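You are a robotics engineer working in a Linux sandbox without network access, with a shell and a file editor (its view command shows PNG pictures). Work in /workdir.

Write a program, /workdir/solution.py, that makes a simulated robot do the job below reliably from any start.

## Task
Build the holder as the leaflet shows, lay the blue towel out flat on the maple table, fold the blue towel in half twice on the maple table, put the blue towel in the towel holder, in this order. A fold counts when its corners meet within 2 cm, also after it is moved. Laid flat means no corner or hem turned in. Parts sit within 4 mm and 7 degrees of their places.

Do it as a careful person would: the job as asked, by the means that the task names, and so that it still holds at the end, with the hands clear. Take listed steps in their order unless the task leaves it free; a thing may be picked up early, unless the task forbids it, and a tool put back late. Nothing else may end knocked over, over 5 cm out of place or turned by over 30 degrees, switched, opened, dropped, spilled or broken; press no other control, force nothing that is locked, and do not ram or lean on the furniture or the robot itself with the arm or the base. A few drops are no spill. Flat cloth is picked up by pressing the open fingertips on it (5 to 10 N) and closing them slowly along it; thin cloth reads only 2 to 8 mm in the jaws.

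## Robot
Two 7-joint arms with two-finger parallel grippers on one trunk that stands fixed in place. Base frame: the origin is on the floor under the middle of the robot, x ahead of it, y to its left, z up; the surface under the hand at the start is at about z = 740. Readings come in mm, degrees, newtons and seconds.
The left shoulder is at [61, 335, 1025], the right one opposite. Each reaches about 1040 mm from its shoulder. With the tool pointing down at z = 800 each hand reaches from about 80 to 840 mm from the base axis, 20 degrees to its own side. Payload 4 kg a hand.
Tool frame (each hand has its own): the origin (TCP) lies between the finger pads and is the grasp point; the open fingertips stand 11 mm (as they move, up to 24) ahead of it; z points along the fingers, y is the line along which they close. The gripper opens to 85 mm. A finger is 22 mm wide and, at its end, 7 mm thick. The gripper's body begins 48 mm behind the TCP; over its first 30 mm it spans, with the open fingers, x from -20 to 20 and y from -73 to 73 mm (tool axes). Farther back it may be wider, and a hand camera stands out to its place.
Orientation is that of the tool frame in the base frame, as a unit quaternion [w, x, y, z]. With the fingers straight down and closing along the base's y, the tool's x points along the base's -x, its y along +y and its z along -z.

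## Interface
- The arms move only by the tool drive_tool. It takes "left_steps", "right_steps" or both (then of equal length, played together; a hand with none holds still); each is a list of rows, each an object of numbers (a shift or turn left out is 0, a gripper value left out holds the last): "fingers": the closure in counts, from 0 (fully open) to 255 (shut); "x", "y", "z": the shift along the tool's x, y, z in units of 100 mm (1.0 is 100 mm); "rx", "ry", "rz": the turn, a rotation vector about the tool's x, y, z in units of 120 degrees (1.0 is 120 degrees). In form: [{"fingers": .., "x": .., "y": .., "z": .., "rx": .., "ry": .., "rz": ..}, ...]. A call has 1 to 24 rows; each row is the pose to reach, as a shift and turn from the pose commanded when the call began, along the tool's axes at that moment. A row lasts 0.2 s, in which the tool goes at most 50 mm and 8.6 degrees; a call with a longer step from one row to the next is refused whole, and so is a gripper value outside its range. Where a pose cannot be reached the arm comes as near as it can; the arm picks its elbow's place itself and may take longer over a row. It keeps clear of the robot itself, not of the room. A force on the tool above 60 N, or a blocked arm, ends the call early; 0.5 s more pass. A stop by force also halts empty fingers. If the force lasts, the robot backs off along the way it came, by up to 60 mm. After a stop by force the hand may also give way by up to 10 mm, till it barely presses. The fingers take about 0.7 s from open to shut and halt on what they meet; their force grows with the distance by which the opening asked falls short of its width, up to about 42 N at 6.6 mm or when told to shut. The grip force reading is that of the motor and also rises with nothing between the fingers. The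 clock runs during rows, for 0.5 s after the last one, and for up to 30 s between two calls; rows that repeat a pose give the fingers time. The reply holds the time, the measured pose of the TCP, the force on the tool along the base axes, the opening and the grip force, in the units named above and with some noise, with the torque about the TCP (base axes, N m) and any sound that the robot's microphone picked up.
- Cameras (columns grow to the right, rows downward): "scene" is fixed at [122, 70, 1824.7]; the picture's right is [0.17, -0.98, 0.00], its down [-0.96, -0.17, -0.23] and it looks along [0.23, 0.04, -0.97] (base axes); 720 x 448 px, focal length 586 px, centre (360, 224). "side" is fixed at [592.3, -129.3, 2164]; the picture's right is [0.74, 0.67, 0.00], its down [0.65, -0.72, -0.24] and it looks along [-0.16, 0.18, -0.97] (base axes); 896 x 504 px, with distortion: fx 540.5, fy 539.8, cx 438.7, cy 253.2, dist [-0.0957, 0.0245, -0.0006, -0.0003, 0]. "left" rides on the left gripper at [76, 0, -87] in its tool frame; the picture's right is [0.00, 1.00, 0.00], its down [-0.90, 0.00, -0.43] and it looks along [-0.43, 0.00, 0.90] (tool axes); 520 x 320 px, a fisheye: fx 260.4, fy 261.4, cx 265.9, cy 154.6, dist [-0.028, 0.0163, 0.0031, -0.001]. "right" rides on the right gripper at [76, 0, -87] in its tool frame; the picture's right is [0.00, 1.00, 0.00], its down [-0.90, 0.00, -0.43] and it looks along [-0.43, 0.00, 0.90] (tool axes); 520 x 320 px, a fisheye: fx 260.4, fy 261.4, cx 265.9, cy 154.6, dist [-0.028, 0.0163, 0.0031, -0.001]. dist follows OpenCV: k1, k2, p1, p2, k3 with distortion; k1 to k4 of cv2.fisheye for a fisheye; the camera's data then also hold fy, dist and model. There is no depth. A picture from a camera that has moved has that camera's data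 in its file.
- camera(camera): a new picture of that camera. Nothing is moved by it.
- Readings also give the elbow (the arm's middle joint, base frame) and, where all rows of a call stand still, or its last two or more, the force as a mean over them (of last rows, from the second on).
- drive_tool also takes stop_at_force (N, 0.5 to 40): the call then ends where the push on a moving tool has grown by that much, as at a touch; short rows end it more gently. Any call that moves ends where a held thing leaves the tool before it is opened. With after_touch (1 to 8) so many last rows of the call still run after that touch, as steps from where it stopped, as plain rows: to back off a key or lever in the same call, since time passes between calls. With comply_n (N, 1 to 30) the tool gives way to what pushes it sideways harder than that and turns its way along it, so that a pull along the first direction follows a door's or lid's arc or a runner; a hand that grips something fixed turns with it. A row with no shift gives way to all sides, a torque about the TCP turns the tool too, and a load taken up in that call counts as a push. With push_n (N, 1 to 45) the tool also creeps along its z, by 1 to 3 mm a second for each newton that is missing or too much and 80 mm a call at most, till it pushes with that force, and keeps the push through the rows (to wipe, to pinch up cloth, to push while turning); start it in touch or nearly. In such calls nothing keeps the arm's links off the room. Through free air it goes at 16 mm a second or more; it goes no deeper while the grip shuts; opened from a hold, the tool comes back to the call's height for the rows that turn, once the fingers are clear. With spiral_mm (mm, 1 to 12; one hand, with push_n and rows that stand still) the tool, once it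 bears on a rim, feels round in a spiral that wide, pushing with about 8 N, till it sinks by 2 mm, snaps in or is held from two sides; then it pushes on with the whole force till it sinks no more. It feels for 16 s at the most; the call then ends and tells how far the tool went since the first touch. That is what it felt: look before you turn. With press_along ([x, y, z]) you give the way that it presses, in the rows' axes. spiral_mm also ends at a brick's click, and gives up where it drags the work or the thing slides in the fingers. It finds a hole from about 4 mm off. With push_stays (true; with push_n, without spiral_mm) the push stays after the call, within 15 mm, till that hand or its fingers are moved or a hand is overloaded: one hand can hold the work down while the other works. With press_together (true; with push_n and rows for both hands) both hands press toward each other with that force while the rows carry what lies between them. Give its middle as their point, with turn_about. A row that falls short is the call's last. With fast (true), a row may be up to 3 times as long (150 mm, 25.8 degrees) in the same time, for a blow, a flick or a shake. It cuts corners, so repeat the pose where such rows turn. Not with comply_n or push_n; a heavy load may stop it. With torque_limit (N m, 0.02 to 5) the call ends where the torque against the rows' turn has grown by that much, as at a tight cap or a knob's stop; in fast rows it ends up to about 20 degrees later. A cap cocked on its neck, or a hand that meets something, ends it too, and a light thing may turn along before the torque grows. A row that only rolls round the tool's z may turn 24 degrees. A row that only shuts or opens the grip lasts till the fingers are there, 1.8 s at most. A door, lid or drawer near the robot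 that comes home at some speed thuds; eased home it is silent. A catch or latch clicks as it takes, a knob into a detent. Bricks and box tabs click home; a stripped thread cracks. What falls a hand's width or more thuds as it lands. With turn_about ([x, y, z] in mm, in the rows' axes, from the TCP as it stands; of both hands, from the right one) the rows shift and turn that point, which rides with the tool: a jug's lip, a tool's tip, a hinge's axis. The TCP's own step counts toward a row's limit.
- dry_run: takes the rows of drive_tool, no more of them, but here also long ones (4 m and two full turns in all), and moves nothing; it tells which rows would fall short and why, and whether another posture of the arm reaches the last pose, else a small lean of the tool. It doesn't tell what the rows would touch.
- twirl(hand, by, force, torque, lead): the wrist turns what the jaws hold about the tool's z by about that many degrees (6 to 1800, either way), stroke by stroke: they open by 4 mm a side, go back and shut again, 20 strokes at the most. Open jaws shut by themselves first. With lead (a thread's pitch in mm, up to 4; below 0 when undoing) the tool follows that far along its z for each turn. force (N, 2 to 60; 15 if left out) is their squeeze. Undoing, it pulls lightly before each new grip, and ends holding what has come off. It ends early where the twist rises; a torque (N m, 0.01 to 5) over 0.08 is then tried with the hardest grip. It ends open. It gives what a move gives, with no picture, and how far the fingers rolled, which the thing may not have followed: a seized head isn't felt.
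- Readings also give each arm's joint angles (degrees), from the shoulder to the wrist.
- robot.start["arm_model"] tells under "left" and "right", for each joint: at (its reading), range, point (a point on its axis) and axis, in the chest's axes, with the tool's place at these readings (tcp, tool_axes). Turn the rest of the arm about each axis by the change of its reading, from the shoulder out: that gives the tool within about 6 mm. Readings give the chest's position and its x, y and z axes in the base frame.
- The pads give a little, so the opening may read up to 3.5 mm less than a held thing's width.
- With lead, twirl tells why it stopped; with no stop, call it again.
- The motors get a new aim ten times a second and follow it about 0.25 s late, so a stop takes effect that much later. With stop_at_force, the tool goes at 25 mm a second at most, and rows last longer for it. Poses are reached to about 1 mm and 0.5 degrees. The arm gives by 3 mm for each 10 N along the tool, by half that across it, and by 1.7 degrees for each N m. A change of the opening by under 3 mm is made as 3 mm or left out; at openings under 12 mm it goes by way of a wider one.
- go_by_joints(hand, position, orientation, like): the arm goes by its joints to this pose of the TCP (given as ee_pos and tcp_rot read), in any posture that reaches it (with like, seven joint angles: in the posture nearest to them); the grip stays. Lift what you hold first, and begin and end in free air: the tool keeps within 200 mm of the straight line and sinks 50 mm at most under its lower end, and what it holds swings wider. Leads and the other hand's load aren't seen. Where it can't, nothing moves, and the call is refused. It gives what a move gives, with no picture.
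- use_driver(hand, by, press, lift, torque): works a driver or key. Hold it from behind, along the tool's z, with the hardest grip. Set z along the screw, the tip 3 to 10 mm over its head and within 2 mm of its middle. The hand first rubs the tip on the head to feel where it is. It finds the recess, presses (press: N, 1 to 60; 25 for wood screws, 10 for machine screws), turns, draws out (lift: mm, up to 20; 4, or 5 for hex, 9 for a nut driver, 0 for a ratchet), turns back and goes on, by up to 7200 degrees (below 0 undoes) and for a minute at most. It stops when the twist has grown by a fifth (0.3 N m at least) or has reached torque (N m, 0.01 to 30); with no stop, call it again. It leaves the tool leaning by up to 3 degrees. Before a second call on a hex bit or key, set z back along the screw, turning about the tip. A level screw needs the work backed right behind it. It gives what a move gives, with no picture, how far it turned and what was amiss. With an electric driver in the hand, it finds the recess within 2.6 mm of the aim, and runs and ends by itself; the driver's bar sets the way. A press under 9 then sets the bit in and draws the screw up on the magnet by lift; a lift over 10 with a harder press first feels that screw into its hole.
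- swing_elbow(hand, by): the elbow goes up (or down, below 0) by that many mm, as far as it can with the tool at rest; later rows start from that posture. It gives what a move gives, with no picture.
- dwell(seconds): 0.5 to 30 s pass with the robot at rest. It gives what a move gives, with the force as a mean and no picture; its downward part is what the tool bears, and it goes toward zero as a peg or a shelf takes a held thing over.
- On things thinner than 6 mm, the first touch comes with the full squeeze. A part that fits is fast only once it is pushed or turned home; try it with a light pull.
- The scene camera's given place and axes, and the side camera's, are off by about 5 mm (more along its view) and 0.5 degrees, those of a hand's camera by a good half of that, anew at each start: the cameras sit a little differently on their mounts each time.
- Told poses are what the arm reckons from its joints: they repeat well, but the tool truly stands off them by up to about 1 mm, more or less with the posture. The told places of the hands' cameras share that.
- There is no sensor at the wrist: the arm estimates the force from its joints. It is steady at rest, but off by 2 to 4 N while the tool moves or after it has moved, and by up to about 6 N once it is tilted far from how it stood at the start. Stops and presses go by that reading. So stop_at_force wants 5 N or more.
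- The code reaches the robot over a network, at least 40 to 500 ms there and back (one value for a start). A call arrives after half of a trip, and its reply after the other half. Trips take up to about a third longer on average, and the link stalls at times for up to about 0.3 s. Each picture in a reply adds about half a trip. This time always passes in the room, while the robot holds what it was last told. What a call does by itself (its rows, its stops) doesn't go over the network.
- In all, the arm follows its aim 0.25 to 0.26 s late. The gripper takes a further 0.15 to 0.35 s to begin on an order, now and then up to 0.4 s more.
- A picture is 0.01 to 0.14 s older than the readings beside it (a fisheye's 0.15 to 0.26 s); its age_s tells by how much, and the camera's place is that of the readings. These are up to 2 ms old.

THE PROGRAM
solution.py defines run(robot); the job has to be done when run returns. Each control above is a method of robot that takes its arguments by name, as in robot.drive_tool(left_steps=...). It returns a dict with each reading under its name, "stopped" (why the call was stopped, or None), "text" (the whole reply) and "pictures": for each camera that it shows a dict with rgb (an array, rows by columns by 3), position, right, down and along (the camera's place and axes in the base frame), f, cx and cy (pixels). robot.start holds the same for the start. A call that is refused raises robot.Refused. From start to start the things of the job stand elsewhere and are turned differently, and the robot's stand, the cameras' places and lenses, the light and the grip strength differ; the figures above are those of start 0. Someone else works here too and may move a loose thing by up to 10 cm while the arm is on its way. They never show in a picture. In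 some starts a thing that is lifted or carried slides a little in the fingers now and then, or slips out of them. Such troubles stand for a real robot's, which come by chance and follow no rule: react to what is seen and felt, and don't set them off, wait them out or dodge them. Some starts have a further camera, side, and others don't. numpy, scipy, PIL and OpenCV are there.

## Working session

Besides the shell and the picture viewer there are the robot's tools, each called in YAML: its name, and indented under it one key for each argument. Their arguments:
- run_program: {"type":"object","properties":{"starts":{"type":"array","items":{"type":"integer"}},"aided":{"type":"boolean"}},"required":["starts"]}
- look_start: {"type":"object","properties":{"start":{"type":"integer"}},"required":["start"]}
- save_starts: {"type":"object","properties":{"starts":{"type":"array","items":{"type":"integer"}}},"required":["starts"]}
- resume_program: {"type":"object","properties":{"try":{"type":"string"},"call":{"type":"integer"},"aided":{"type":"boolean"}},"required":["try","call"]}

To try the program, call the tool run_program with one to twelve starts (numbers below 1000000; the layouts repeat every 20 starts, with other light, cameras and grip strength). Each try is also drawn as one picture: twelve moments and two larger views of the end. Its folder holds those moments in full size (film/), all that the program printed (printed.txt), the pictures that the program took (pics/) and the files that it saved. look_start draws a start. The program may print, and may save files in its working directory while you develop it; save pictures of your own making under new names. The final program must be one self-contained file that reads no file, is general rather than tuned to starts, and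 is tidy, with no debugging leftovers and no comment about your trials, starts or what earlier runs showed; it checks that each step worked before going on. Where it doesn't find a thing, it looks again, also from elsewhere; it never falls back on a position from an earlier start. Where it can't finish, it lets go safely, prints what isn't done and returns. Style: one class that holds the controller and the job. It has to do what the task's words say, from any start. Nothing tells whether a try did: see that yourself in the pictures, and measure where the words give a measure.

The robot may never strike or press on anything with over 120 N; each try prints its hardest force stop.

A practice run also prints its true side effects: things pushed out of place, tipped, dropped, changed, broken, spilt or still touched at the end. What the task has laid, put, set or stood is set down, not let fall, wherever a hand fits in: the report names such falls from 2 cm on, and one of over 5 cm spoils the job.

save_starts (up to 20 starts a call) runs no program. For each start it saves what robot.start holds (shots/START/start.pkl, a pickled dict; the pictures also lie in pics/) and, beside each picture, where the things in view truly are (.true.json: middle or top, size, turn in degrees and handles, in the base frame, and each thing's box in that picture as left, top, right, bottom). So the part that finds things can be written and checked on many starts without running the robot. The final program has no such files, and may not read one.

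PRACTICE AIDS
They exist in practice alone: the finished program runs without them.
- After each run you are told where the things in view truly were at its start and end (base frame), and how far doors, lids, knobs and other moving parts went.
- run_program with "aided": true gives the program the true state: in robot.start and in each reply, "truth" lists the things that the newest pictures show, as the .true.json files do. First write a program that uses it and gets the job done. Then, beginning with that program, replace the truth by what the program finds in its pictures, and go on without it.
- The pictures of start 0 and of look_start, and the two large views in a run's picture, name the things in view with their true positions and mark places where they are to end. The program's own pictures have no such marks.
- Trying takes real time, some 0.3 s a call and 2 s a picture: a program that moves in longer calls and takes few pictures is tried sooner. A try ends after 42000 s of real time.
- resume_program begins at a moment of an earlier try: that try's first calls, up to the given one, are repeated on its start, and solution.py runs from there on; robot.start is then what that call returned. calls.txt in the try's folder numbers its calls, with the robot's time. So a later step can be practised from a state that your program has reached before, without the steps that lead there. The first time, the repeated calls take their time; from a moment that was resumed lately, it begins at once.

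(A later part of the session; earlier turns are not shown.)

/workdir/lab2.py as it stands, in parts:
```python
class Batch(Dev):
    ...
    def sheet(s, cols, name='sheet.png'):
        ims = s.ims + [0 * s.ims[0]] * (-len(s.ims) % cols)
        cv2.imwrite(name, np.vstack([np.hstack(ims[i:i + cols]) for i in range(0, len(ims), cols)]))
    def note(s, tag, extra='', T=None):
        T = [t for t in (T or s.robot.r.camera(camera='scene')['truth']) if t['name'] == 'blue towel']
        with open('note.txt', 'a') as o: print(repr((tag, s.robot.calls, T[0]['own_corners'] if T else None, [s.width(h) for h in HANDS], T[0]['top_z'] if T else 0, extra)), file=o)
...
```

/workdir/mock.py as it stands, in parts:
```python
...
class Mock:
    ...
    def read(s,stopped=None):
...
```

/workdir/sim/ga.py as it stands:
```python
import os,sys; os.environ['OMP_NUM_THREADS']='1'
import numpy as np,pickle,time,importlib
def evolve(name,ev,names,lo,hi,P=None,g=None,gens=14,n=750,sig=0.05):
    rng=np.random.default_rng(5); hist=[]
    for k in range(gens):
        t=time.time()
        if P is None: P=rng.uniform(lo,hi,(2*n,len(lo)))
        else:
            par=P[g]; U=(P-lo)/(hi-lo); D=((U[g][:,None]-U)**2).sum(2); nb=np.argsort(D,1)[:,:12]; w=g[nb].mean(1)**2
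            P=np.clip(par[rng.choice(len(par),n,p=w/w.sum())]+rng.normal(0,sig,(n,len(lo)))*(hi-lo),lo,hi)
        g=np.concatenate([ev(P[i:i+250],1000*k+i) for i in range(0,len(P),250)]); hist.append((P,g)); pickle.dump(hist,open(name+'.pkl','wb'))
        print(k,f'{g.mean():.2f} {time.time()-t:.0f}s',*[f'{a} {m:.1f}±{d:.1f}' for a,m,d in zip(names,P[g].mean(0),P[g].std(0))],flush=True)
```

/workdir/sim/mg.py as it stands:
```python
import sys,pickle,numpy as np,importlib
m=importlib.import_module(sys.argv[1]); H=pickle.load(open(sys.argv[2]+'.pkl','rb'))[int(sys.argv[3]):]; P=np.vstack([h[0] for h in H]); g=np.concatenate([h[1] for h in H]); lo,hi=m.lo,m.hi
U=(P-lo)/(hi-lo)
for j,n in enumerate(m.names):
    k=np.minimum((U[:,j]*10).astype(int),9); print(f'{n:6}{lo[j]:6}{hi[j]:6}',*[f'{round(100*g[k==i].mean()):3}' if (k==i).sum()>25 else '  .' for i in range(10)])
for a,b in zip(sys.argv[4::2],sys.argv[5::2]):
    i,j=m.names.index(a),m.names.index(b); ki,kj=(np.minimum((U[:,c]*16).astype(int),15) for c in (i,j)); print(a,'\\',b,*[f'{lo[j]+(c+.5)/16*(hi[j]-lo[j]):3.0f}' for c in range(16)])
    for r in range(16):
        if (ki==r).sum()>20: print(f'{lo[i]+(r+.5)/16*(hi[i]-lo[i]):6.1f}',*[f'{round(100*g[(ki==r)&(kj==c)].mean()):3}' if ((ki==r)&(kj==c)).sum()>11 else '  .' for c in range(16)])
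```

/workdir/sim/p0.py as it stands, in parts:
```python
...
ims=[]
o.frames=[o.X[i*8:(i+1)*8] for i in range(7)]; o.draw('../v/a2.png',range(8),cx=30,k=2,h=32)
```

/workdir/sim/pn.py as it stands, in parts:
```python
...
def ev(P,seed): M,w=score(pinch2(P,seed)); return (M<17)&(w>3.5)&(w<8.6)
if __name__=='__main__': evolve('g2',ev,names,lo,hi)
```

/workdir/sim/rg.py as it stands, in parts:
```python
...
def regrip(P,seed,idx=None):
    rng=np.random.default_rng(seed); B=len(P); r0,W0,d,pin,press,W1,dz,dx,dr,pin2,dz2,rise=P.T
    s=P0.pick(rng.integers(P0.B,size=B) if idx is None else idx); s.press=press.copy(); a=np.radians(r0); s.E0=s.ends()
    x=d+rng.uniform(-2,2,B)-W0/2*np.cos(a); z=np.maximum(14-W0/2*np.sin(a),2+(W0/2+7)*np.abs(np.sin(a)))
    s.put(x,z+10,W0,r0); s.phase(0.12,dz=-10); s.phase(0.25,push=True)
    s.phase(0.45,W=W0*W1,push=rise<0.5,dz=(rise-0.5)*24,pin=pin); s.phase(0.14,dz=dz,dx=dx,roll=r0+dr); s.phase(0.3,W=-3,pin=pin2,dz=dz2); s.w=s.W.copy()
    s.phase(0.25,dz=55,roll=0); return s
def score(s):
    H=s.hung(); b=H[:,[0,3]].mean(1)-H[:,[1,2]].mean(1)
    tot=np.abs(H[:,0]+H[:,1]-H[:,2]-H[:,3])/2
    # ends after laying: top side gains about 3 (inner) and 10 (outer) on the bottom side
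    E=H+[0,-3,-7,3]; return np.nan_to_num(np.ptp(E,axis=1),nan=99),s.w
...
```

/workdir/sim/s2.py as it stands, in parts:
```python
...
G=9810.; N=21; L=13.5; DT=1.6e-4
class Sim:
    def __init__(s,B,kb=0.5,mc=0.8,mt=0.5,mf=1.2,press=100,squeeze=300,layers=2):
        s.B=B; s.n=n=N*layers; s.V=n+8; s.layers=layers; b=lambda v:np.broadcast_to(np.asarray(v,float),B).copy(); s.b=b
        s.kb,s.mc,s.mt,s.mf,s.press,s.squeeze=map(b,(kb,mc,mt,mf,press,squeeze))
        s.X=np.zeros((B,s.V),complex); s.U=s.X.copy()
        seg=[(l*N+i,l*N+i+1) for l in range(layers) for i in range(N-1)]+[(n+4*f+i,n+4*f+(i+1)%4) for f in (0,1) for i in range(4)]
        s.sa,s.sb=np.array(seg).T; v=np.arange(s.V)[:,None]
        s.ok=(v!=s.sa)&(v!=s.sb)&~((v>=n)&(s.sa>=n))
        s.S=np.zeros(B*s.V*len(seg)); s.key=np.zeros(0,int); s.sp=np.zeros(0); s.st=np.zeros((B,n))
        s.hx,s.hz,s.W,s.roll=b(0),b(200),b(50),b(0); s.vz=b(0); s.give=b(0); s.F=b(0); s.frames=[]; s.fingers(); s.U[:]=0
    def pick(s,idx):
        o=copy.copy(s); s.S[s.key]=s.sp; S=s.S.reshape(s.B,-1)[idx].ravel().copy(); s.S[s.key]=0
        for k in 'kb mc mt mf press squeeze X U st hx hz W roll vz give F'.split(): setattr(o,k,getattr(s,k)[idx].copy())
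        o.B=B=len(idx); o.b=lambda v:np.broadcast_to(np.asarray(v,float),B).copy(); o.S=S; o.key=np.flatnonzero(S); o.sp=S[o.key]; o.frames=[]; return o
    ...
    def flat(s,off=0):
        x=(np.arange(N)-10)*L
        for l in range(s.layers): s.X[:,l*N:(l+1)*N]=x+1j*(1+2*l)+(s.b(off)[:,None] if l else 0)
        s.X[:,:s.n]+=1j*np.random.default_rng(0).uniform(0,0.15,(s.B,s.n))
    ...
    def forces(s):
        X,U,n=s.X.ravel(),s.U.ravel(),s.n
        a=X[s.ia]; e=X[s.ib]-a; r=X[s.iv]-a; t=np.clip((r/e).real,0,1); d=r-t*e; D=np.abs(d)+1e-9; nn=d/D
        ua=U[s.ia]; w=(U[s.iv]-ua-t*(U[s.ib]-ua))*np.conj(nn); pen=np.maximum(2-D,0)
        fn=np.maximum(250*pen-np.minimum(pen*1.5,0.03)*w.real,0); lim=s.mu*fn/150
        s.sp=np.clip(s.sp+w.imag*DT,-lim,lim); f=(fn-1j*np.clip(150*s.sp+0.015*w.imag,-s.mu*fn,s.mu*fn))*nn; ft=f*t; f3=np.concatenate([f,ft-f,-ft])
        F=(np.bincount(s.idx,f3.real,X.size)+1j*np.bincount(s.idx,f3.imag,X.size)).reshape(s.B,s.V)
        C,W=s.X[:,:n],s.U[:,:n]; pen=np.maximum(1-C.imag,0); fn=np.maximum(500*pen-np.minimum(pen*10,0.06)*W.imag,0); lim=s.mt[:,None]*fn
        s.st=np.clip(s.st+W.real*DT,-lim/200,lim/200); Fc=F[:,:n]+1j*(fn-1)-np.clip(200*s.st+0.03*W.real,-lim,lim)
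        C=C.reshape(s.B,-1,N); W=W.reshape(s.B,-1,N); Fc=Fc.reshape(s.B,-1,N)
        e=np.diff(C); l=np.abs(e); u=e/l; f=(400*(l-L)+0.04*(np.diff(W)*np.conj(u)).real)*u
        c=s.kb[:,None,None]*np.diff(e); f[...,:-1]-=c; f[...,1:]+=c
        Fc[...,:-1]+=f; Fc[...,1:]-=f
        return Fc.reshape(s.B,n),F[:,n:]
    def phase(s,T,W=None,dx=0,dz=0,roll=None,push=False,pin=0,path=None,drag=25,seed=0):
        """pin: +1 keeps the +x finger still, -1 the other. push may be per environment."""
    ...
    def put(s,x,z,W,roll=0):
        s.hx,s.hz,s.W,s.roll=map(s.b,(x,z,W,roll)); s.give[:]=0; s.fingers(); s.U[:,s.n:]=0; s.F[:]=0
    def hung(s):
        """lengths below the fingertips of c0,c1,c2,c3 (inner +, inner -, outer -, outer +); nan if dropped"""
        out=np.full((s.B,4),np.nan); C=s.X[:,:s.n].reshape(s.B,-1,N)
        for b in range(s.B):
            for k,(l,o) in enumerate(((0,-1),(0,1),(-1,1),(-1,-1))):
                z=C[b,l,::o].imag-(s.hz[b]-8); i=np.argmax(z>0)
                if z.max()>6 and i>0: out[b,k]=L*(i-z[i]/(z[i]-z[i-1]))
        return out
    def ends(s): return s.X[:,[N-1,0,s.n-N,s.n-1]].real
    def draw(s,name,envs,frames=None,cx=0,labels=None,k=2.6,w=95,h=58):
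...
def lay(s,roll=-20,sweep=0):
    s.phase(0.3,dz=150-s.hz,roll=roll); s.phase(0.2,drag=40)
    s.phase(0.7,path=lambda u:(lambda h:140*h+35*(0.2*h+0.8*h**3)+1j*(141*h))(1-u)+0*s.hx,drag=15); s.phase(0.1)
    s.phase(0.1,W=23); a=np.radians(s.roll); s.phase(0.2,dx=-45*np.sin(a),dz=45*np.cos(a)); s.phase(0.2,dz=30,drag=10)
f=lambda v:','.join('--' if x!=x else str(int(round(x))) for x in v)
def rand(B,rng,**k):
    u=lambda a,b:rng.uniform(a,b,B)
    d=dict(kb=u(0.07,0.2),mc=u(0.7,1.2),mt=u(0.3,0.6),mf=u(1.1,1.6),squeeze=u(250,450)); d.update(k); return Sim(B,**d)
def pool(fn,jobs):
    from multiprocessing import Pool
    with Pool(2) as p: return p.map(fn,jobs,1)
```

```bash
cd /workdir/sim; cat > v1.py <<'E'
from rg import *
import sys
V=eval(sys.argv[1]); R=48
P=np.repeat(np.array(V,float),R,0); s=regrip(P,3,np.tile(np.arange(R),len(V))); M,w=score(s); H=s.hung(); g=(M<17)&(w>3.5)&(w<8.6); show=[]
for i,v in enumerate(V):
    k=np.arange(i*R,i*R+R); print(v,g[k].mean().round(2),'M',f(np.sort(M[k]))); bad=k[~g[k]]; show+=list(k[g[k]][:1])+list(bad[:int(sys.argv[2])])
s.frames=s.frames[:]; s.draw('../v/a2.png',show,cx=25,labels=[f'{b//R} M{M[b]:.0f} w{w[b]:.1f} {f(H[b]-H[b,0])}' for b in range(s.B)],k=2.1,h=46)
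E
python v1.py "[[18,50,20,1,100,0,3,0,0,0,2,0.1],[21,70,46,1,100,0,3,0,0,0,2,0.1],[16,80,56,1,100,0,3,0,0,0,2,0.1]]" 3
```

```text
[18, 50, 20, 1, 100, 0, 3, 0, 0, 0, 2, 0.1] 0.71 M 10,10,10,10,10,11,11,11,11,11,12,12,12,12,12,12,12,12,12,12,12,12,12,13,13,13,13,13,13,13,13,13,14,14,15,18,19,19,21,99,99,99,99,99,99,99,99,99
[21, 70, 46, 1, 100, 0, 3, 0, 0, 0, 2, 0.1] 0.58 M 10,11,11,11,11,11,11,11,11,11,11,11,12,12,12,12,13,13,13,13,13,13,13,13,13,14,14,14,14,15,15,15,15,15,16,16,17,17,19,23,23,24,26,35,99,99,99,99
[16, 80, 56, 1, 100, 0, 3, 0, 0, 0, 2, 0.1] 0.27 M 8,11,11,11,11,11,11,12,12,12,12,13,13,14,15,15,15,15,15,15,15,15,15,15,16,16,16,16,16,16,16,16,16,16,16,16,16,17,17,19,21,22,28,99,99,99,99,99
```

View /workdir/v/a2.png

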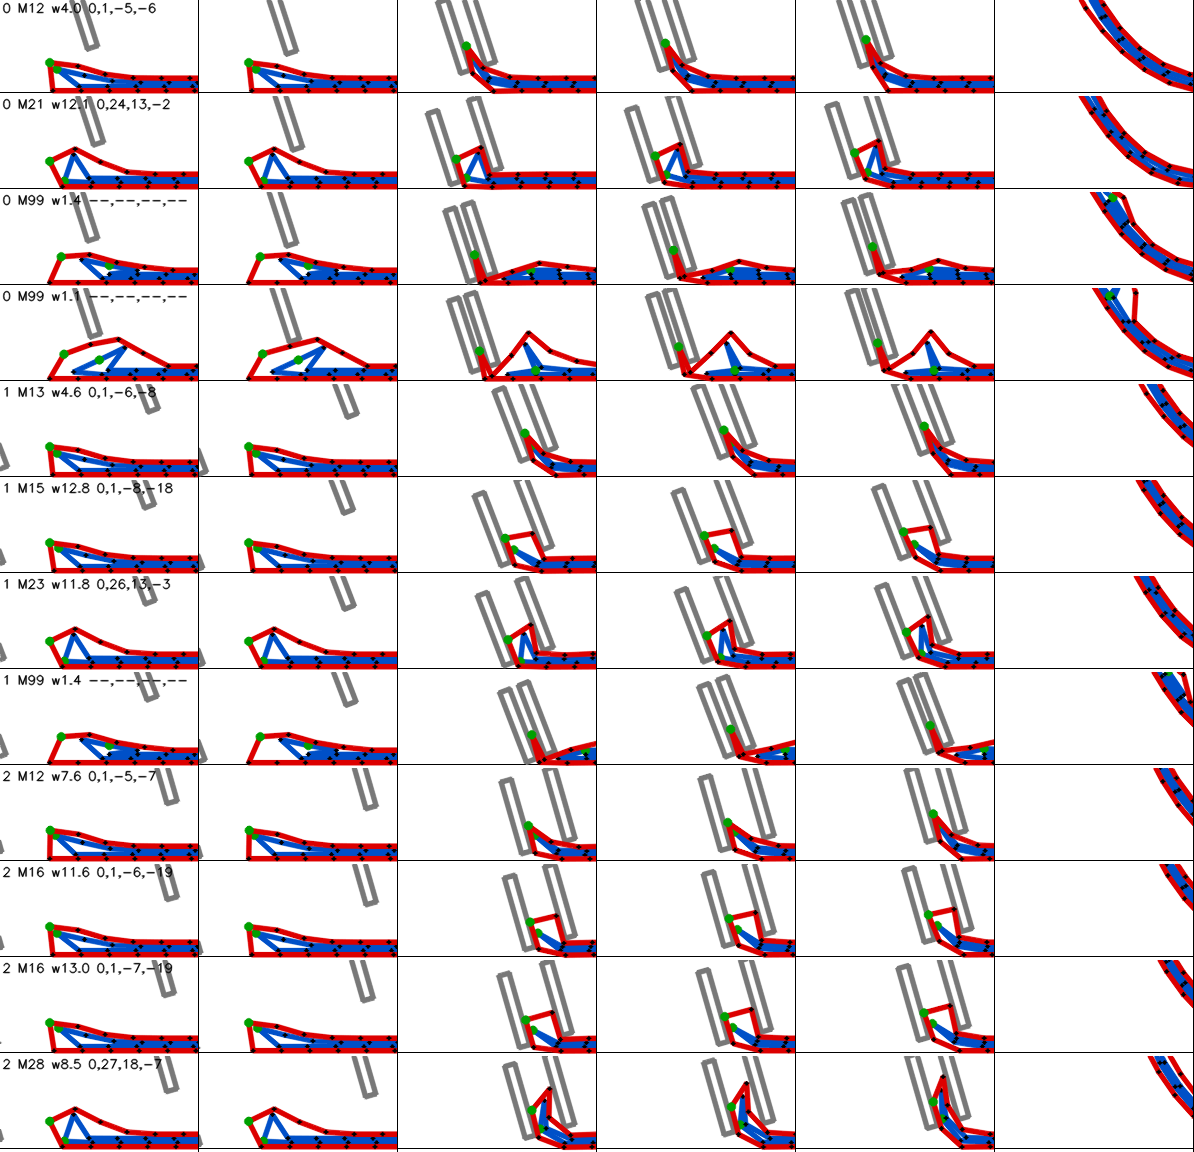

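```bash
cd /workdir/sim; cat > p1.py <<'E'
import os; os.environ['OMP_NUM_THREADS']='1'
from s2 import *
kb=np.array([0.04,0.07,0.1,0.15,0.2,0.3,0.45]); fr=[]
for layers,W in ((1,53),(2,84),(2,53)):
    s=Sim(7,kb=kb,layers=layers,mc=1,mt=0.5,mf=1.3); s.flat(0); s.phase(0.03)
    s.put(0,2*layers-0.5,W); s.phase(0.08,push=True); s.phase(0.45,W=20,push=True,seed=10); s.phase(0.08,dz=5); s.phase(0.25,W=-3); w=s.W.copy(); s.phase(0.25,dz=60); lay(s,20); s.phase(0.3,drag=10); E=s.ends()
    print(layers,W,*[f"| {kb[b]} w{w[b]:.1f} {f(E[b,1:]-E[b,0])} t{s.X[b,:s.n].imag.max()+1:.0f} W{E[b].max()-s.X[b,:s.n].real.min()+2:.0f}" for b in range(7)])
    s.frames=[X-(X[:,:s.n].real.min(1)[:,None]+15) for X in (s.frames[-5],s.frames[-4],s.frames[-1])]
    s.draw('../v/a2.png',range(7),labels=[str(k) for k in kb],k=1.9,w=80,h=50); fr.append(cv2.imread('../v/a2.png'))
cv2.imwrite('../v/a2.png',np.hstack(fr))
E
python p1.py
```

```text
1 53 | 0.04 w1.4 -3,-3,0 t11 W136 | 0.07 w1.4 -3,-3,0 t11 W136 | 0.1 w2.6 -2,-2,0 t10 W136 | 0.15 w2.6 -2,-2,0 t10 W137 | 0.2 w2.6 -2,-2,0 t9 W137 | 0.3 w2.6 0,0,0 t4 W137 | 0.45 w2.6 0,0,0 t4 W137
2 84 | 0.04 w6.7 -3,-11,-3 t15 W139 | 0.07 w6.7 -2,-10,-4 t15 W140 | 0.1 w6.7 -2,-10,-4 t14 W140 | 0.15 w6.7 -2,-11,-4 t14 W140 | 0.2 w6.7 -2,-10,-4 t14 W140 | 0.3 w6.7 -2,-10,-4 t14 W140 | 0.45 w6.7 -1,-9,-6 t12 W143
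2 53 | 0.04 w5.9 -3,-11,-3 t16 W139 | 0.07 w5.8 -2,-11,-3 t15 W139 | 0.1 w5.8 -2,-12,-3 t15 W139 | 0.15 w5.8 -3,-12,-3 t15 W139 | 0.2 w5.8 -3,-12,-3 t15 W139 | 0.3 w5.9 -3,-11,-3 t15 W139 | 0.45 w5.9 -3,-10,-4 t16 W140
```

View /workdir/v/a2.png

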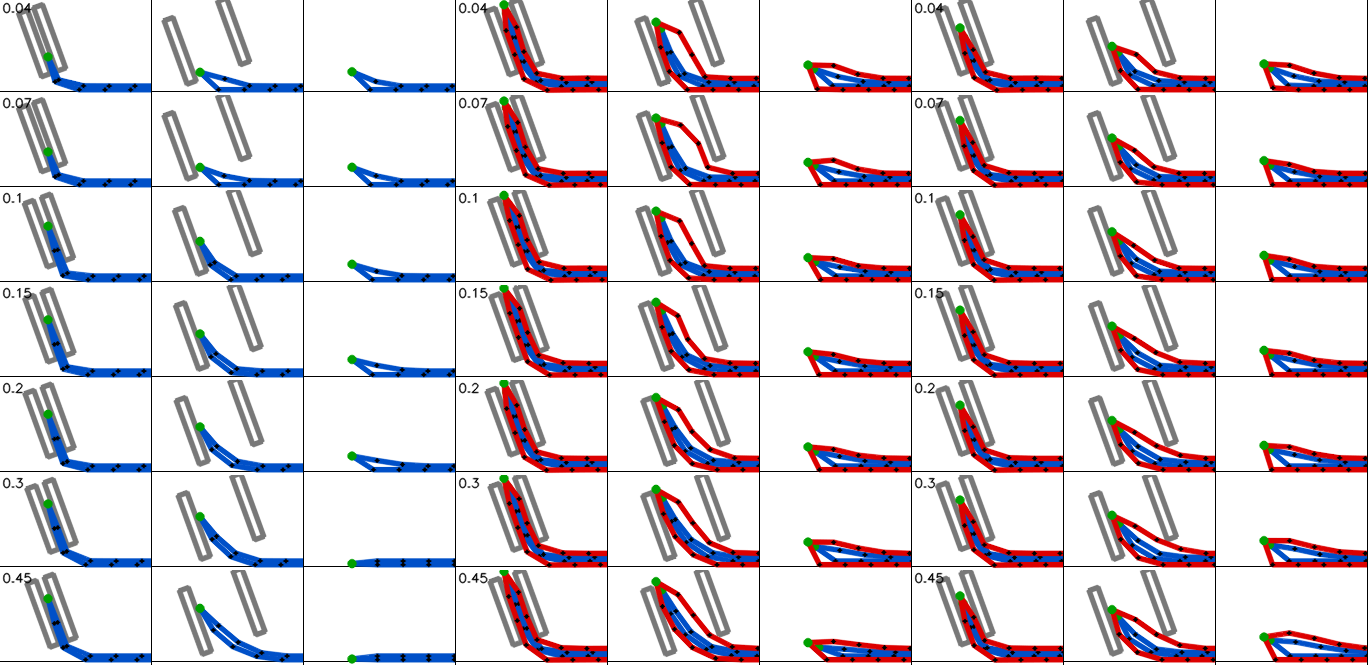

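```bash
cd /workdir/sim; python - <<'E'
s=open('s2.py').read()
s=s.replace("1j*(fn-1)","1j*(fn-s.g)").replace("c=s.kb[:,None,None]*","c=s.g*s.kb[:,None,None]*").replace("class Sim:\n","class Sim:\n    g=1.0\n")
open('s2.py','w').write(s)
E
cat > a5.py <<'E'
import os; os.environ['OMP_NUM_THREADS']='1'
from s2 import *
import time,sys; t=time.time()
V=eval(sys.argv[1]); R=16; B=len(V)*R
rng=np.random.default_rng(1); W,pause,ease=np.repeat(np.array(V,float),R,0).T
s=rand(B,rng,kb=rng.uniform(0.04,0.15,B)); s.flat(rng.normal(0,2,B)); s.phase(0.03); s.g=float(sys.argv[2]); E0=s.ends()
s.put(rng.uniform(-2,2,B),3.5,W); s.phase(0.08,push=True)
for k in (0.15,0.4,0.7,1): s.phase(0.35,W=W+(pause-W)*k,push=True,drag=8)
s.phase(0.15,dz=ease,drag=8); s.phase(0.35,W=-3,drag=8); s.g=1; s.phase(0.1,dz=4); w=s.W.copy(); E1=s.ends()-E0; s.phase(0.25,dz=60); H=s.hung(); M=np.ptp(H,axis=1)
for i,v in enumerate(V):
    print(v,f(np.sort(M[i*R:i*R+R])),'|',*[f'o{E1[b,2]:.0f},{E1[b,3]:.0f} i{E1[b,1]:.0f},{E1[b,0]:.0f} w{w[b]:.1f};' for b in range(i*R,i*R+8)])
s.frames=s.frames[2:8]; n=12//len(V)
s.draw(f'../v/a2.png',[i*R+j for i in range(len(V)) for j in range(n)],labels=[f'{V[b//R]} M{M[b]:.0f}' for b in range(B)],k=2,h=52); print(time.time()-t)
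E
python a5.py "[(56,14,7),(84,24,5),(48,14,7)]" 0.1
```

```text
(56, 14, 7) 8,8,16,18,29,30,30,30,30,30,31,31,--,--,--,-- | o22,-27 i-2,-28 w3.6; o28,-22 i28,2 w3.3; o25,-25 i14,-12 w3.8; o24,-27 i-1,-28 w3.3; o26,-14 i24,-1 w11.8; o27,-24 i25,-1 w3.5; o23,-15 i22,-3 w12.1; o28,-24 i26,-26 w5.9;
(84, 24, 5) 5,5,7,21,30,30,31,31,--,--,--,--,--,--,--,-- | o35,-27 i34,-16 w14.5; o37,-15 i37,-16 w10.2; o39,-38 i40,-39 w6.8; o37,-35 i38,-13 w9.4; o38,-31 i39,-12 w10.7; o38,-39 i40,-40 w6.1; o37,-39 i38,-41 w6.6; o32,-36 i23,-30 w12.4;
(48, 14, 7) 6,7,--,--,--,--,--,--,--,--,--,--,--,--,--,-- | o14,-12 i0,0 w1.2; o15,-11 i-1,-1 w0.9; o14,-12 i-0,-0 w1.1; o12,-21 i10,-15 w12.7; o21,-14 i14,-11 w10.9; o13,-12 i0,0 w1.0; o12,-22 i11,-14 w12.4; o26,-25 i25,-28 w5.8;
9.363131999969482
```

View /workdir/v/a2.png

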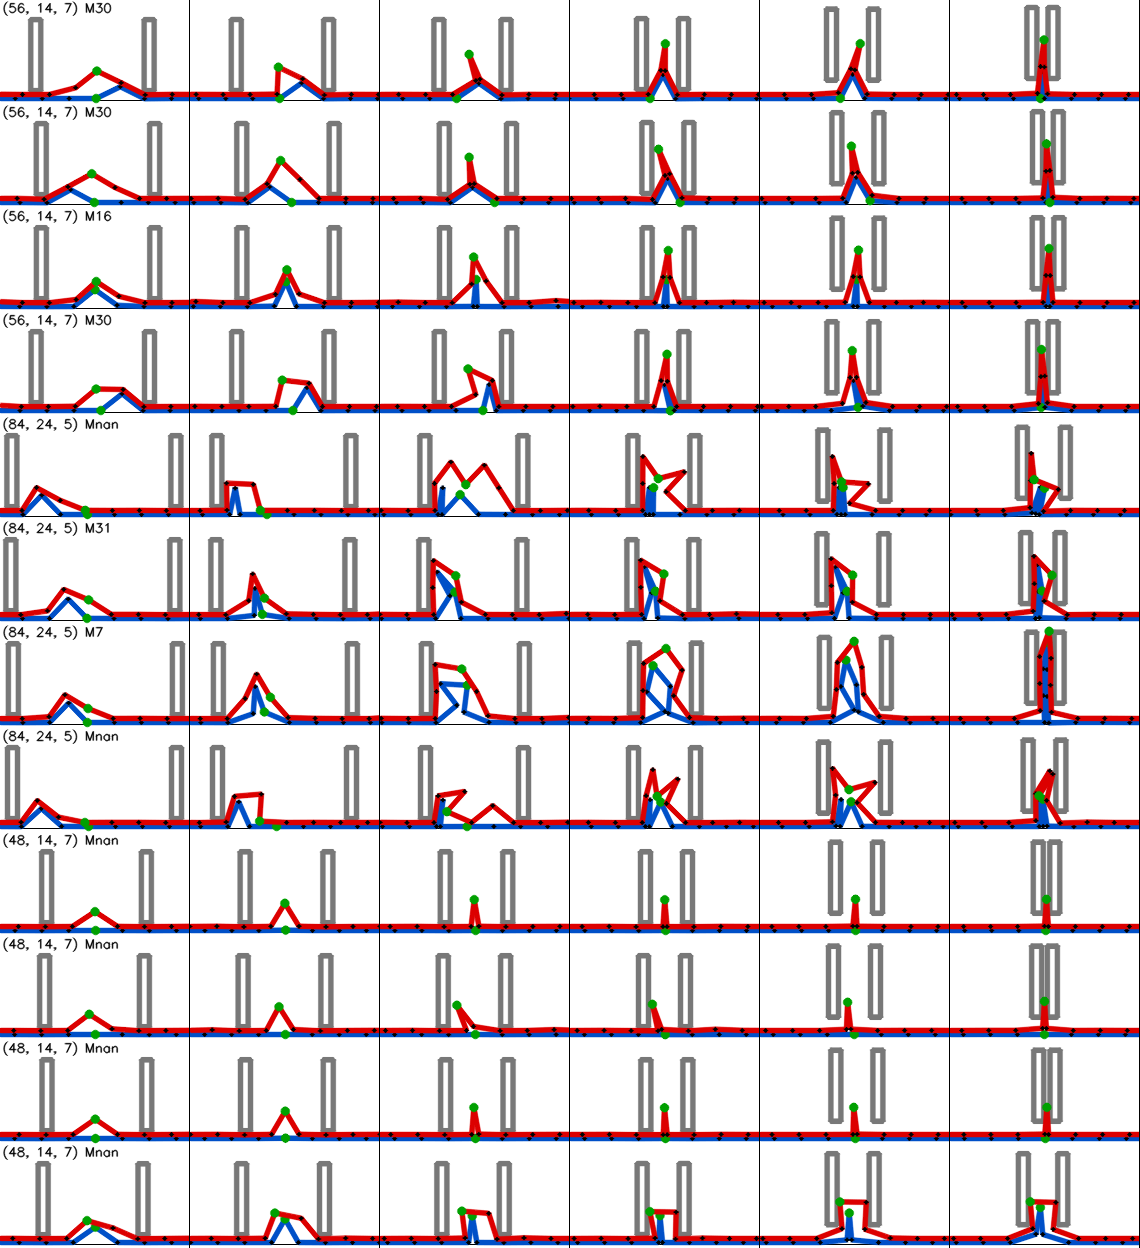

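```bash
cd /workdir; python - <<'E'
import cv2,glob,numpy as np
ims=[]
for d in sorted(glob.glob('runs/078_start*/sheet.png')):
    im=cv2.imread(d); t=im[:190,:520].copy(); cv2.putText(t,d[14:17],(200,14),0,0.5,(0,0,0),1); ims.append(t)
for n in (304,307):
    im=cv2.imread(f'runs/080_start{n}/sheet.png'); t=im[:190,(520 if n==304 else 0):(1040 if n==304 else 520)].copy(); ims.append(t)
ims+= [0*ims[0]]*(-len(ims)%3)
cv2.imwrite('v/a2.png',np.vstack([np.hstack(ims[i:i+3]) for i in range(0,len(ims),3)]))
E
python nd.py 78 | grep -o "^[0-9]* .*\|at2.*\|at3#[0-9]* M[0-9]* c1:[^ ]* c2:[^ ]* c3:[^ ]*" | cut -c1-130 | head -50
```

```text
280 {W2:56,D3:112,WN:48,D4:112} atO#160 37 atO#191 11 
  at1#216 D9 5 at2 -2,2/0,4 5|279,193,279,197 w10.0/5.2 at2 -2,0/14,12 11|274,194,274,197 w5.6/6.8 h[4,11,28] 
   at3#279 M20 c1:-3,-10 c2:-16,-1 c3:-20,0 t28 10|138,195,152,195 w4.0/6.4 h[2,-1,21] 
   atO#304 M17 c1:-3,-8 c2:-4,-8 c3:-17,2 t24 9|140,201,143,194 
   atO#336 M24 c1:-18,15 c2:-19,14 c3:-13,0 t28 11|134,189,147,195
281 {W2:59,D3:112,WN:38,D4:112} atO#134 43 atO#165 8 
  at1#190 D1 5 at2 2,1/2,4 3|279,194,279,196 w3.0/3.4 at2 4,-1/11,6 6|268,192,260,196 w12.9/13.3 at2 1,0/8,6 9|259,193,264,197 w12
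  at1#394 D5 4
282 {W2:56,D3:115,WN:30,D4:115} atO#130 36 atO#161 39 atO#186 16 atO#211 20 atO#233 17 
  at1#245 D32 16 at2 -20,-14/0,1 4|277,192,274,198 w7.5/9.6 at2 -20,-14/3,1 5|275,193,273,197 w4.4/5.2 h[3,10,13] 
   at3#308 M15 c1:-7,0 c2:-15,1 c3:-7,-11 t23 3|139,197,138,194 w2.9/3.9 
   at3#327 M15 c1:-7,1 c2:-15,3 c3:-14,-4 t23 4|135,196,142,194 w2.3/5.2 
   at3#346 M19 c1:-6,1 c2:-14,3 c3:-19,-1 t20 3|134,194,148,193 w4.4/3.9 h[1,-1,25] 
   at4#371 M17 c1:-9,-2 c2:-14,-1 c3:-16,-4 t25 5|134,196,145,196 w3.6/3.9 h[2,-1,27] 
   4free#390 M20 c1:-1,-16 c2:-2,-16 c3:-1,-20 t43 
   at5#397 M20 c1:-1,-16 c2:-2,-16 c3:-1,-20 t43 9|204,139,202,150 
   atF#401 M20 c1:-1,-16 c2:-2,-16 c3:-1,-20 t43 10|202,105,208,106 atO#419 19 atO#448 22
283 {W2:59,D3:115,WN:48,D4:115} atO#128 40 atO#159 25 
  at1#184 D10 6 at2 -1,0/1,3 4|278,194,279,197 w3.2/2.8 at2 -3,-2/2,2 6|272,192,277,196 w4.4/5.2 h[2,12,9] 
   at3#247 M21 c1:-2,-7 c2:-21,3 c3:-7,-4 t22 5|141,199,142,197 w2.4/5.2 
   at3#266 M22 c1:-2,-8 c2:-20,4 c3:-10,-2 t22 6|137,199,147,196 w4.0/4.8 h[0,17,23] 
   atO#291 M28 c1:-1,-7 c2:-25,8 c3:-18,2 t28 9|139,196,148,200
284 {W2:56,D3:112,WN:38,D4:112} atO#117 41 atO#148 5 
  at1#173 D6 8 at2 1,2/1,3 4|280,196,277,194 w2.4/2.9 at2 -17,5/4,1 7|271,196,278,194 w4.4/4.8 h[3,24,22] 
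   atO#236 M31 c1:-5,-4 c2:-31,5 c3:-20,4 t28 7|139,195,156,199
285 {W2:59,D3:112,WN:30,D4:112} atO#247 36 atO#278 9 
  at1#303 D8 6 at2 4,1/3,12 3|276,194,278,193 w3.2/4.4 atO#344 7 at2 -1,-2/-2,0 6|277,192,266,192 w4.0/4.0 h[8,9,3] 
   at3#385 M44 c1:-10,-3 c2:-43,-4 c3:-1,-1 t27 3|137,189,131,194 w6.4/4.0 h[3,4,3] 
   at4#410 M13 c1:-6,-4 c2:-10,-6 c3:2,-3 t18 3|135,195,135,192 w6.0/4.4 h[4,4,5] 
   4free#429 M12 c1:6,-4 c2:7,-8 c3:4,3 t39 
   at5#436 M12 c1:6,-4 c2:7,-8 c3:4,3 t39 4|203,140,196,140 
   atF#440 M12 c1:6,-4 c2:7,-8 c3:4,3 t39 3|194,113,185,112 atO#458 15 atO#489 36
286 {W2:56,D3:115,WN:48,D4:115} atO#114 35 atO#145 12 
  at1#170 D6 6 at2 2,0/2,7 3|279,197,279,195 w2.3/3.3 atO#211 8 atO#242 15
287 no notes
288 {W2:56,D3:112,WN:30,D4:112} atO#118 38 atO#149 16 atO#174 10 atO#186 18 atO#211 18 
  at1#233 D1 7 at2 -1,4/-2,-1 3|275,195,275,197 w6.0/3.9 h[-3,3,4] 
   at3#275 M17 c1:-4,2 c2:-16,3 c3:-3,2 t19 4|139,198,141,196 w6.0/4.4 h[-4,-1,8] 
   at4#300 M13 c1:-2,2 c2:-11,2 c3:-6,1 t18 2|139,193,140,196 w10.3/4.8 
   at4#322 M21 c1:-1,1 c2:-10,1 c3:-20,5 t22 5|139,195,144,194 w10.8/4.8 
   at4#344 M21 c1:-1,1 c2:-10,1 c3:-20,5 t23 5|138,195,143,195 w13.1/4.4 
   atO#366 M20 c1:-2,2 c2:-10,1 c3:-19,4 t21 4|137,195,145,194 
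   atO#383 M13 c1:-3,2 c2:-11,1 c3:-10,-1 t17 4|136,196,142,197 atO#416 15
289 {W2:59,D3:112,WN:48,D4:112} atO#117 37 atO#148 13 
  at1#173 D3 10 at2 2,1/3,0 5|279,196,279,195 w3.2/2.4 atO#214 6 atO#245 21 atO#276 17 atO#299 60 atO#322 29
290 {W2:56,D3:115,WN:38,D4:115} atO#116 38 atO#147 25 atO#159 28 
  at1#184 D5 6 at2 2,1/1,5 4|278,195,282,196
291 {W2:59,D3:115,WN:30,D4:115} atO#124 38 atO#155 12 
  at1#180 D3 7 at2 1,0/1,1 4|276,197,277,197 w4.4/3.0 at2 2,-4/41,23 15|263,195,271,191 w3.7/3.7 h[-29,6,5] 
   atO#243 M47 c1:9,-43 c2:-10,0 c3:0,-1 t28 19|132,185,157,209 atO#276 32 atO#307 33 
```

View /workdir/v/a2.png

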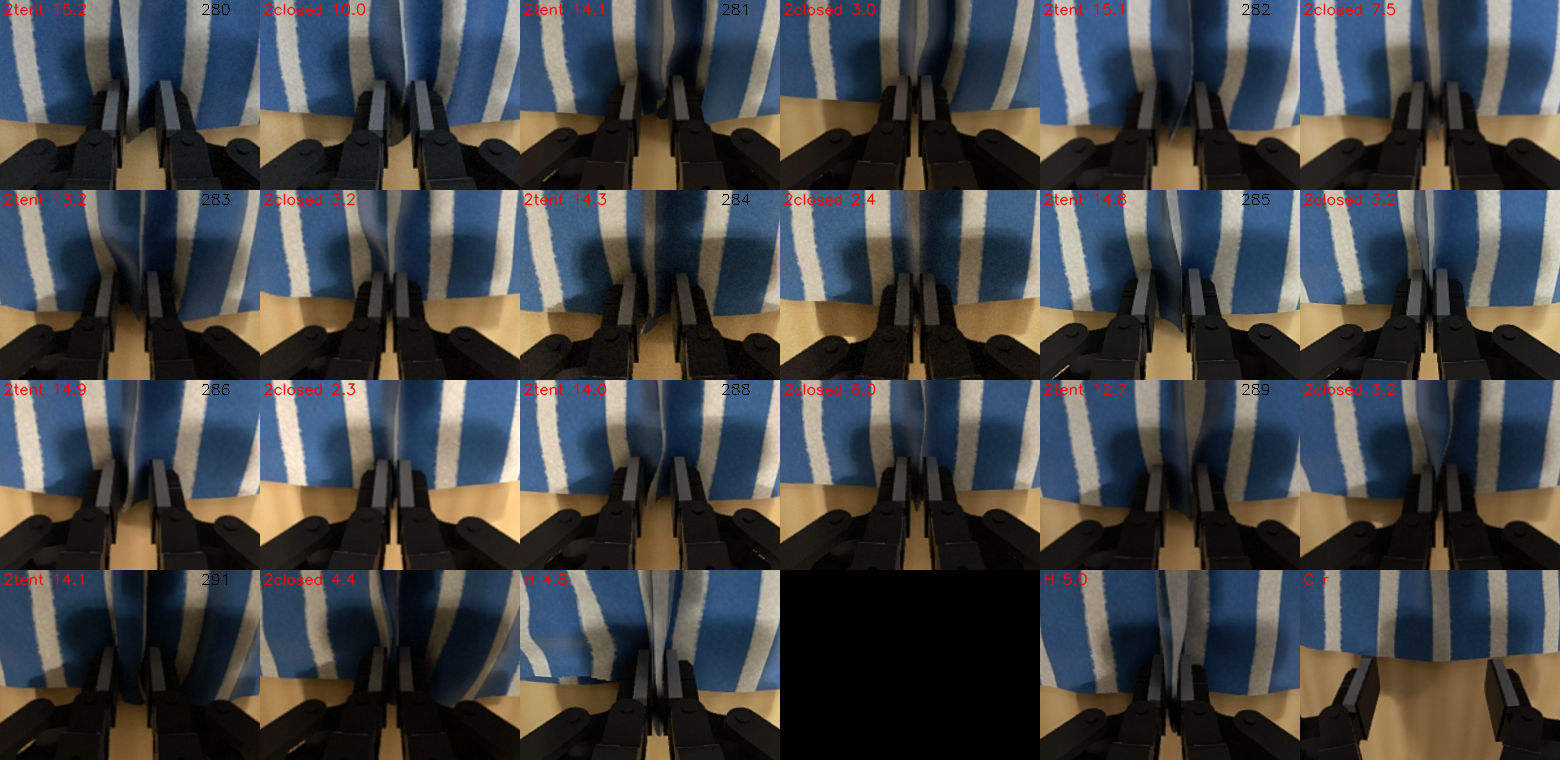

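```bash
cd /workdir/sim; python - <<'E'
s=open('s2.py').read()
s=s.replace("1j*(fn-s.g)","1j*(fn-np.reshape(s.g,(-1,1)))").replace("c=s.g*s.kb[:,None,None]*","c=(s.g*s.kb)[:,None,None]*")
open('s2.py','w').write(s)
E
cat > pn2.py <<'E'
from ga import *
from s2 import *
names='Wa da Wb db dz dz2 press end'.split()
lo=np.array([20,0,24,0.1,0,-4,40,-3]); hi=np.array([60,24,85,1,12,8,200,6])
def pinch2(P,seed):
    rng=np.random.default_rng(seed); B=len(P); Wa,da,Wb,db,dz,dz2,press,end=P.T
    s=rand(B,rng,kb=rng.uniform(0.04,0.15,B),press=press); s.flat(rng.normal(0,2.2,B)); s.phase(0.02); s.g=g=rng.uniform(0.06,0.2,B); x=rng.normal(0,1.3,B)
    s.put(x,3.5,Wa); s.phase(0.06,push=True); s.phase(0.35,W=np.maximum(Wa-da,6),push=True,drag=8); s.phase(0.04,dz=4,drag=8)
    s.g=1; s.phase(0.2,W=Wb); s.phase(0.04,dz=-4); s.g=g; s.phase(0.06,push=True); s.phase(0.7,W=Wb*(1-db),push=True,drag=8)
    s.phase(0.1,dz=dz,drag=8); s.phase(0.35,W=end,dz=dz2,drag=8); s.w=s.W.copy(); s.g=3; s.phase(0.25,dz=60); return s
def score(s): return np.nan_to_num(np.ptp(s.hung()+[0,-3,-7,3],axis=1),nan=99),s.w
def job(a): return np.c_[score(pinch2(*a))]
def many(P,seed=0,n=200): return np.vstack(pool(job,[(P[i:i+n],seed*100000+i) for i in range(0,len(P),n)]))
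def ev(P,seed): M,w=many(P,seed,len(P)//2).T; return (M<18)&(w<9)
if __name__=='__main__':
    rng=np.random.default_rng(0); t=time.time(); P=rng.uniform(lo,hi,(2400,len(lo))); P[:,-1]=np.where(rng.random(len(P))<0.6,-3,P[:,-1]); R=many(P); g=(R[:,0]<18)&(R[:,1]<9); pickle.dump([(P,g)],open('g3.pkl','wb')); print(g.mean(),time.time()-t)
E
python pn2.py; python mg.py pn2 g3 0 Wa da
```

```text
0.07875 176.12929821014404
Wa      20.0    60   9   3   3   2   7  11  13  11  10   9
da       0.0    24   9   9  10  10  11   7   6   6   5   6
Wb      24.0    85   8  10  10   9   4  10   9   8   8   2
db       0.1     1   7   9  11   8   7   6   5   7   8   9
dz       0.0    12   5  10   5   8   8   9   8  12   8   6
dz2     -4.0     8   8   7   8   5   9   9  11   7   9   6
press   40.0   200   0   2   4   6   9   8   9  13  14  11
end     -3.0     6   7  12  14   8   6  12  12  10   5   5
Wa \ da   1   2   4   5   7   8  10  11  13  14  16  17  19  20  22  23
  21.2   .   .   0   .   .   .   6  17  15   .   .   6   .   8   .  12
  23.8   .  14   .   .  15  14   .   .   .   .   6   0   .   7   .   .
  26.2   .   .   .   .   .   .   0   .   .   0   .   .   .   0   .   .
  28.8   8   .   .   .   0   .   .   .   .   .   .   7   .   .   0   .
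  31.2   .   7   .   7   .  17   .   .   .   8   .   .   .   0   .   0
  33.8   .   .   .   .   .   .   0   .   0   .   0   .   .   0   0   .
  36.2   .   .   .   .   .   .   .   8   0   .   .   .   .   .   .   .
  38.8   .   .   .   .   .   .   .   .   0   .   .   0   .   .   .   7
  41.2   .   .   .  20   .   .   .   .   .   .   0   0   .   .   .   .
  43.8   .   .   .   .   .   .   7   .   .   .   .   .   .   .   .   .
  46.2   .   .   .  27  17   8   .  15   .   .   .   .   .   8   0   .
  48.8   .   .   .   .   .   .   .   .   .  17   .   .   .   .   .   .
  51.2   .   .   .   0   .   .   .  29   .   .   0   .   .   .   .   .
  53.8   .   .   .   .   7   .   .   0   .   .   6   .   .   .   7   .
  56.2   .   0   .   .   8   .   .  23  20   .   .   .   .   .   .   .
  58.8   8   .   .   0  12   .   .   .   .   .  15   .   7   .   .   .
```

```bash
cd /workdir; grep -h "^closed open\|^hung open\|^touch open" runs/0[5-7]*/say.txt | cut -c1-150 | awk '{print $1,$5,$7,$8,$10,$11}' | sort | uniq -c | sort -k2,2 -k4,4n | awk '$2=="closed"' | head -90 | column -c 200; grep -l "13\.5\|link" *.py | head -20
```

```text
e34.py
e53.py
e54.py
e55.py
e56.py
e58.py
e59.py
m2.py
solution.pybash: column: command not found
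```

```bash
cd /workdir; python - <<'E'
import cv2,glob,pickle,numpy as np
fs=sorted(glob.glob('runs/078_start28[0-5]/p*_left_seetowel*.pkl'))+sorted(glob.glob('runs/078_start28[0-5]/p*_left_*.pkl')); print(len(fs), fs[:3])
im=cv2.imread('start0/pics/000_right.png'); print(im.shape)
im2=cv2.imread('start0/pics/000_left.png')
cv2.imwrite('v/a2.png',np.hstack([cv2.resize(im,None,fx=2,fy=2,interpolation=cv2.INTER_CUBIC)]))
E
ls v | tail -60
```

```text
248 ['runs/078_start280/p031_left_seetowel.pkl', 'runs/078_start280/p033_left_seetowel.pkl', 'runs/078_start280/p035_left_seetowel.pkl']
(320, 520, 3)
a.png
a1.png
a2.png
b.png
m0.png
m12.png
m16.png
m4.png
m8.png
s77.png
s77b.png
s80.png
sets.pkl
```

```bash
cd /workdir; grep -h "^closed open" runs/*/say.txt | awk '{print "t"$5-740,"L"$7","$8,"S"$10","$11}' | sort | uniq -c | sort -k3,3 | awk '{printf "%s %s %s; ",$2,$3,$4}'; echo; python - <<'E'
import glob,numpy as np
for d in sorted(glob.glob('runs/0[78]*_start*/note.txt')):
    N=[eval(l) for l in open(d)]; o=[]
    for a,b in zip(N,N[1:]):
        if b[0] in('closed','2closed') and a[0] in ('half','at2') and a[2] and b[2]:
            m=(np.array(b[2])-a[2])[:,0]; o.append(f't{b[4]-740:.0f} o{m[2]-m[3]:.0f} i{m[1]-m[0]:.0f} w{b[3][0]}')
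    if o: print(d[5:8],d[14:17],' | '.join(o))
E
```

```text
078 280 t30 o44 i34 w10.0 | t36 o56 i47 w5.6
078 281 t34 o53 i44 w3.0 | t30 o35 i35 w12.9 | t33 o40 i40 w12.5
078 282 t28 o30 i26 w7.5 | t31 o35 i34 w4.4
078 283 t35 o39 i32 w3.2 | t34 o46 i33 w4.4
078 284 t33 o34 i11 w2.4 | t44 o50 i40 w4.4
078 285 t33 o47 i37 w3.2 | t41 o67 i70 w4.0
078 286 t29 o32 i9 w2.3
078 288 t30 o36 i35 w6.0
078 289 t34 o45 i32 w3.2
078 291 t32 o80 i35 w4.4 | t41 o28 i36 w3.7 | t33 o65 i41 w3.7 | t38 o45 i39 w3.7
080 301 t31 o58 i37 w4.8
080 304 t38 o73 i45 w4.8
080 305 t35 o34 i34 w4.7
080 306 t29 o56 i48 w7.6
080 307 t37 o73 i72 w5.0
080 308 t33 o55 i36 w6.0
080 309 t32 o33 i33 w7.3
```

```bash
cd /workdir/sim; cat > p0.py <<'E'
import os; os.environ['OMP_NUM_THREADS']='1'
from s2 import *
import pickle
rng=np.random.default_rng(2); B=260
s=rand(B,rng,kb=rng.uniform(0.03,0.13,B)); s.flat(rng.normal(0,2,B)); s.phase(0.03)
W=np.array([53,57,57,56,84])[np.arange(B)%5]
s.put(rng.uniform(-2,2,B),3.5,W); s.phase(0.08,push=True); s.phase(0.45,W=rng.uniform(10,30,B),push=True,seed=rng.uniform(2,12,B))
s.phase(0.08,dz=rng.uniform(3,8,B)); s.phase(0.25,W=-3); s.phase(0.25,dz=60); H=s.hung(); lay(s,rng.uniform(5,22,B)); s.put(0,200,50); s.phase(0.3,drag=10); E=s.ends(); M=np.ptp(E,axis=1); top=s.X[:,:s.n].imag.max(1)+1; wd=E.max(1)-s.X[:,:s.n].real.min(1)
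s.X[:,:s.n]-=s.X[:,:s.n].real.min(1)[:,None]-1
tight=np.flatnonzero((M<17)&(top<23)&(wd<142)); loose=np.flatnonzero((M<36)&(top<32)&~((M<17)&(top<23)&(wd<142))&(np.abs(E[:,1]-E[:,0])<9)); print(len(tight),len(loose))
for name,ok in (('tight',tight),('loose',loose)):
    print(name,*[f'{f(E[b,1:]-E[b,0])} t{top[b]:.0f} w{wd[b]:.0f} |' for b in ok[:28]]); pickle.dump(s.pick(ok),open(name+'.pkl','wb'))
ok=np.r_[tight[:21].reshape(7,3).T.ravel(),np.resize(loose,28).reshape(7,4).T.ravel()].reshape(7,7)
s.frames=[s.X[ok[:,i]] for i in range(7)]; s.draw('../v/a2.png',range(7),cx=30,k=2,h=34)
E
python p0.py
```

```text
65 40
tight -3,-12,-2 t18 w136 | -3,-16,-7 t15 w141 | -2,-11,-3 t14 w138 | -3,-12,-3 t15 w137 | -3,-12,-3 t15 w137 | -2,-11,-5 t14 w139 | -2,-12,-3 t15 w137 | -1,-8,-5 t12 w139 | -2,-11,-5 t13 w140 | -2,-11,-4 t14 w138 | -2,-14,-7 t14 w141 | -3,-17,-7 t15 w141 | -3,-12,-2 t17 w136 | -3,-10,-3 t16 w137 | -3,-11,-3 t15 w137 | -3,-11,-3 t15 w137 | -3,-12,-3 t15 w137 | -2,-11,-4 t14 w138 | -2,-10,-3 t14 w138 | -3,-13,-2 t16 w136 | -3,-12,-3 t15 w137 | -3,-13,-3 t15 w136 | -3,-13,-1 t18 w134 | -3,-12,-3 t15 w137 | -2,-10,-5 t14 w139 | -3,-11,-3 t15 w137 | -2,-11,-4 t15 w138 | -2,-12,-4 t15 w138 |
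loose -3,-22,-12 t15 w146 | -3,-20,-12 t15 w146 | -2,-20,-12 t15 w146 | -2,-20,-11 t15 w145 | -3,-20,-12 t15 w146 | -2,-20,-12 t15 w146 | -3,-19,-10 t15 w144 | -3,-13,-33 t24 w134 | -3,-21,-12 t15 w146 | -3,-18,-10 t15 w144 | -3,-14,-34 t23 w136 | -3,-21,-12 t15 w146 | -3,-20,-11 t15 w145 | 7,-11,4 t18 w140 | -2,-21,-12 t15 w146 | -4,-14,-32 t22 w144 | -3,-18,-9 t15 w143 | -3,-21,-12 t15 w146 | -3,-19,-9 t15 w143 | -3,-19,-11 t15 w145 | -2,-19,-12 t14 w146 | -3,-21,-12 t15 w146 | -2,-21,-12 t15 w146 | -2,-20,-12 t15 w146 | -3,-21,-12 t15 w146 | -2,-20,-12 t15 w146 | -2,-20,-12 t15 w146 | -2,-18,-10 t14 w144 |
```

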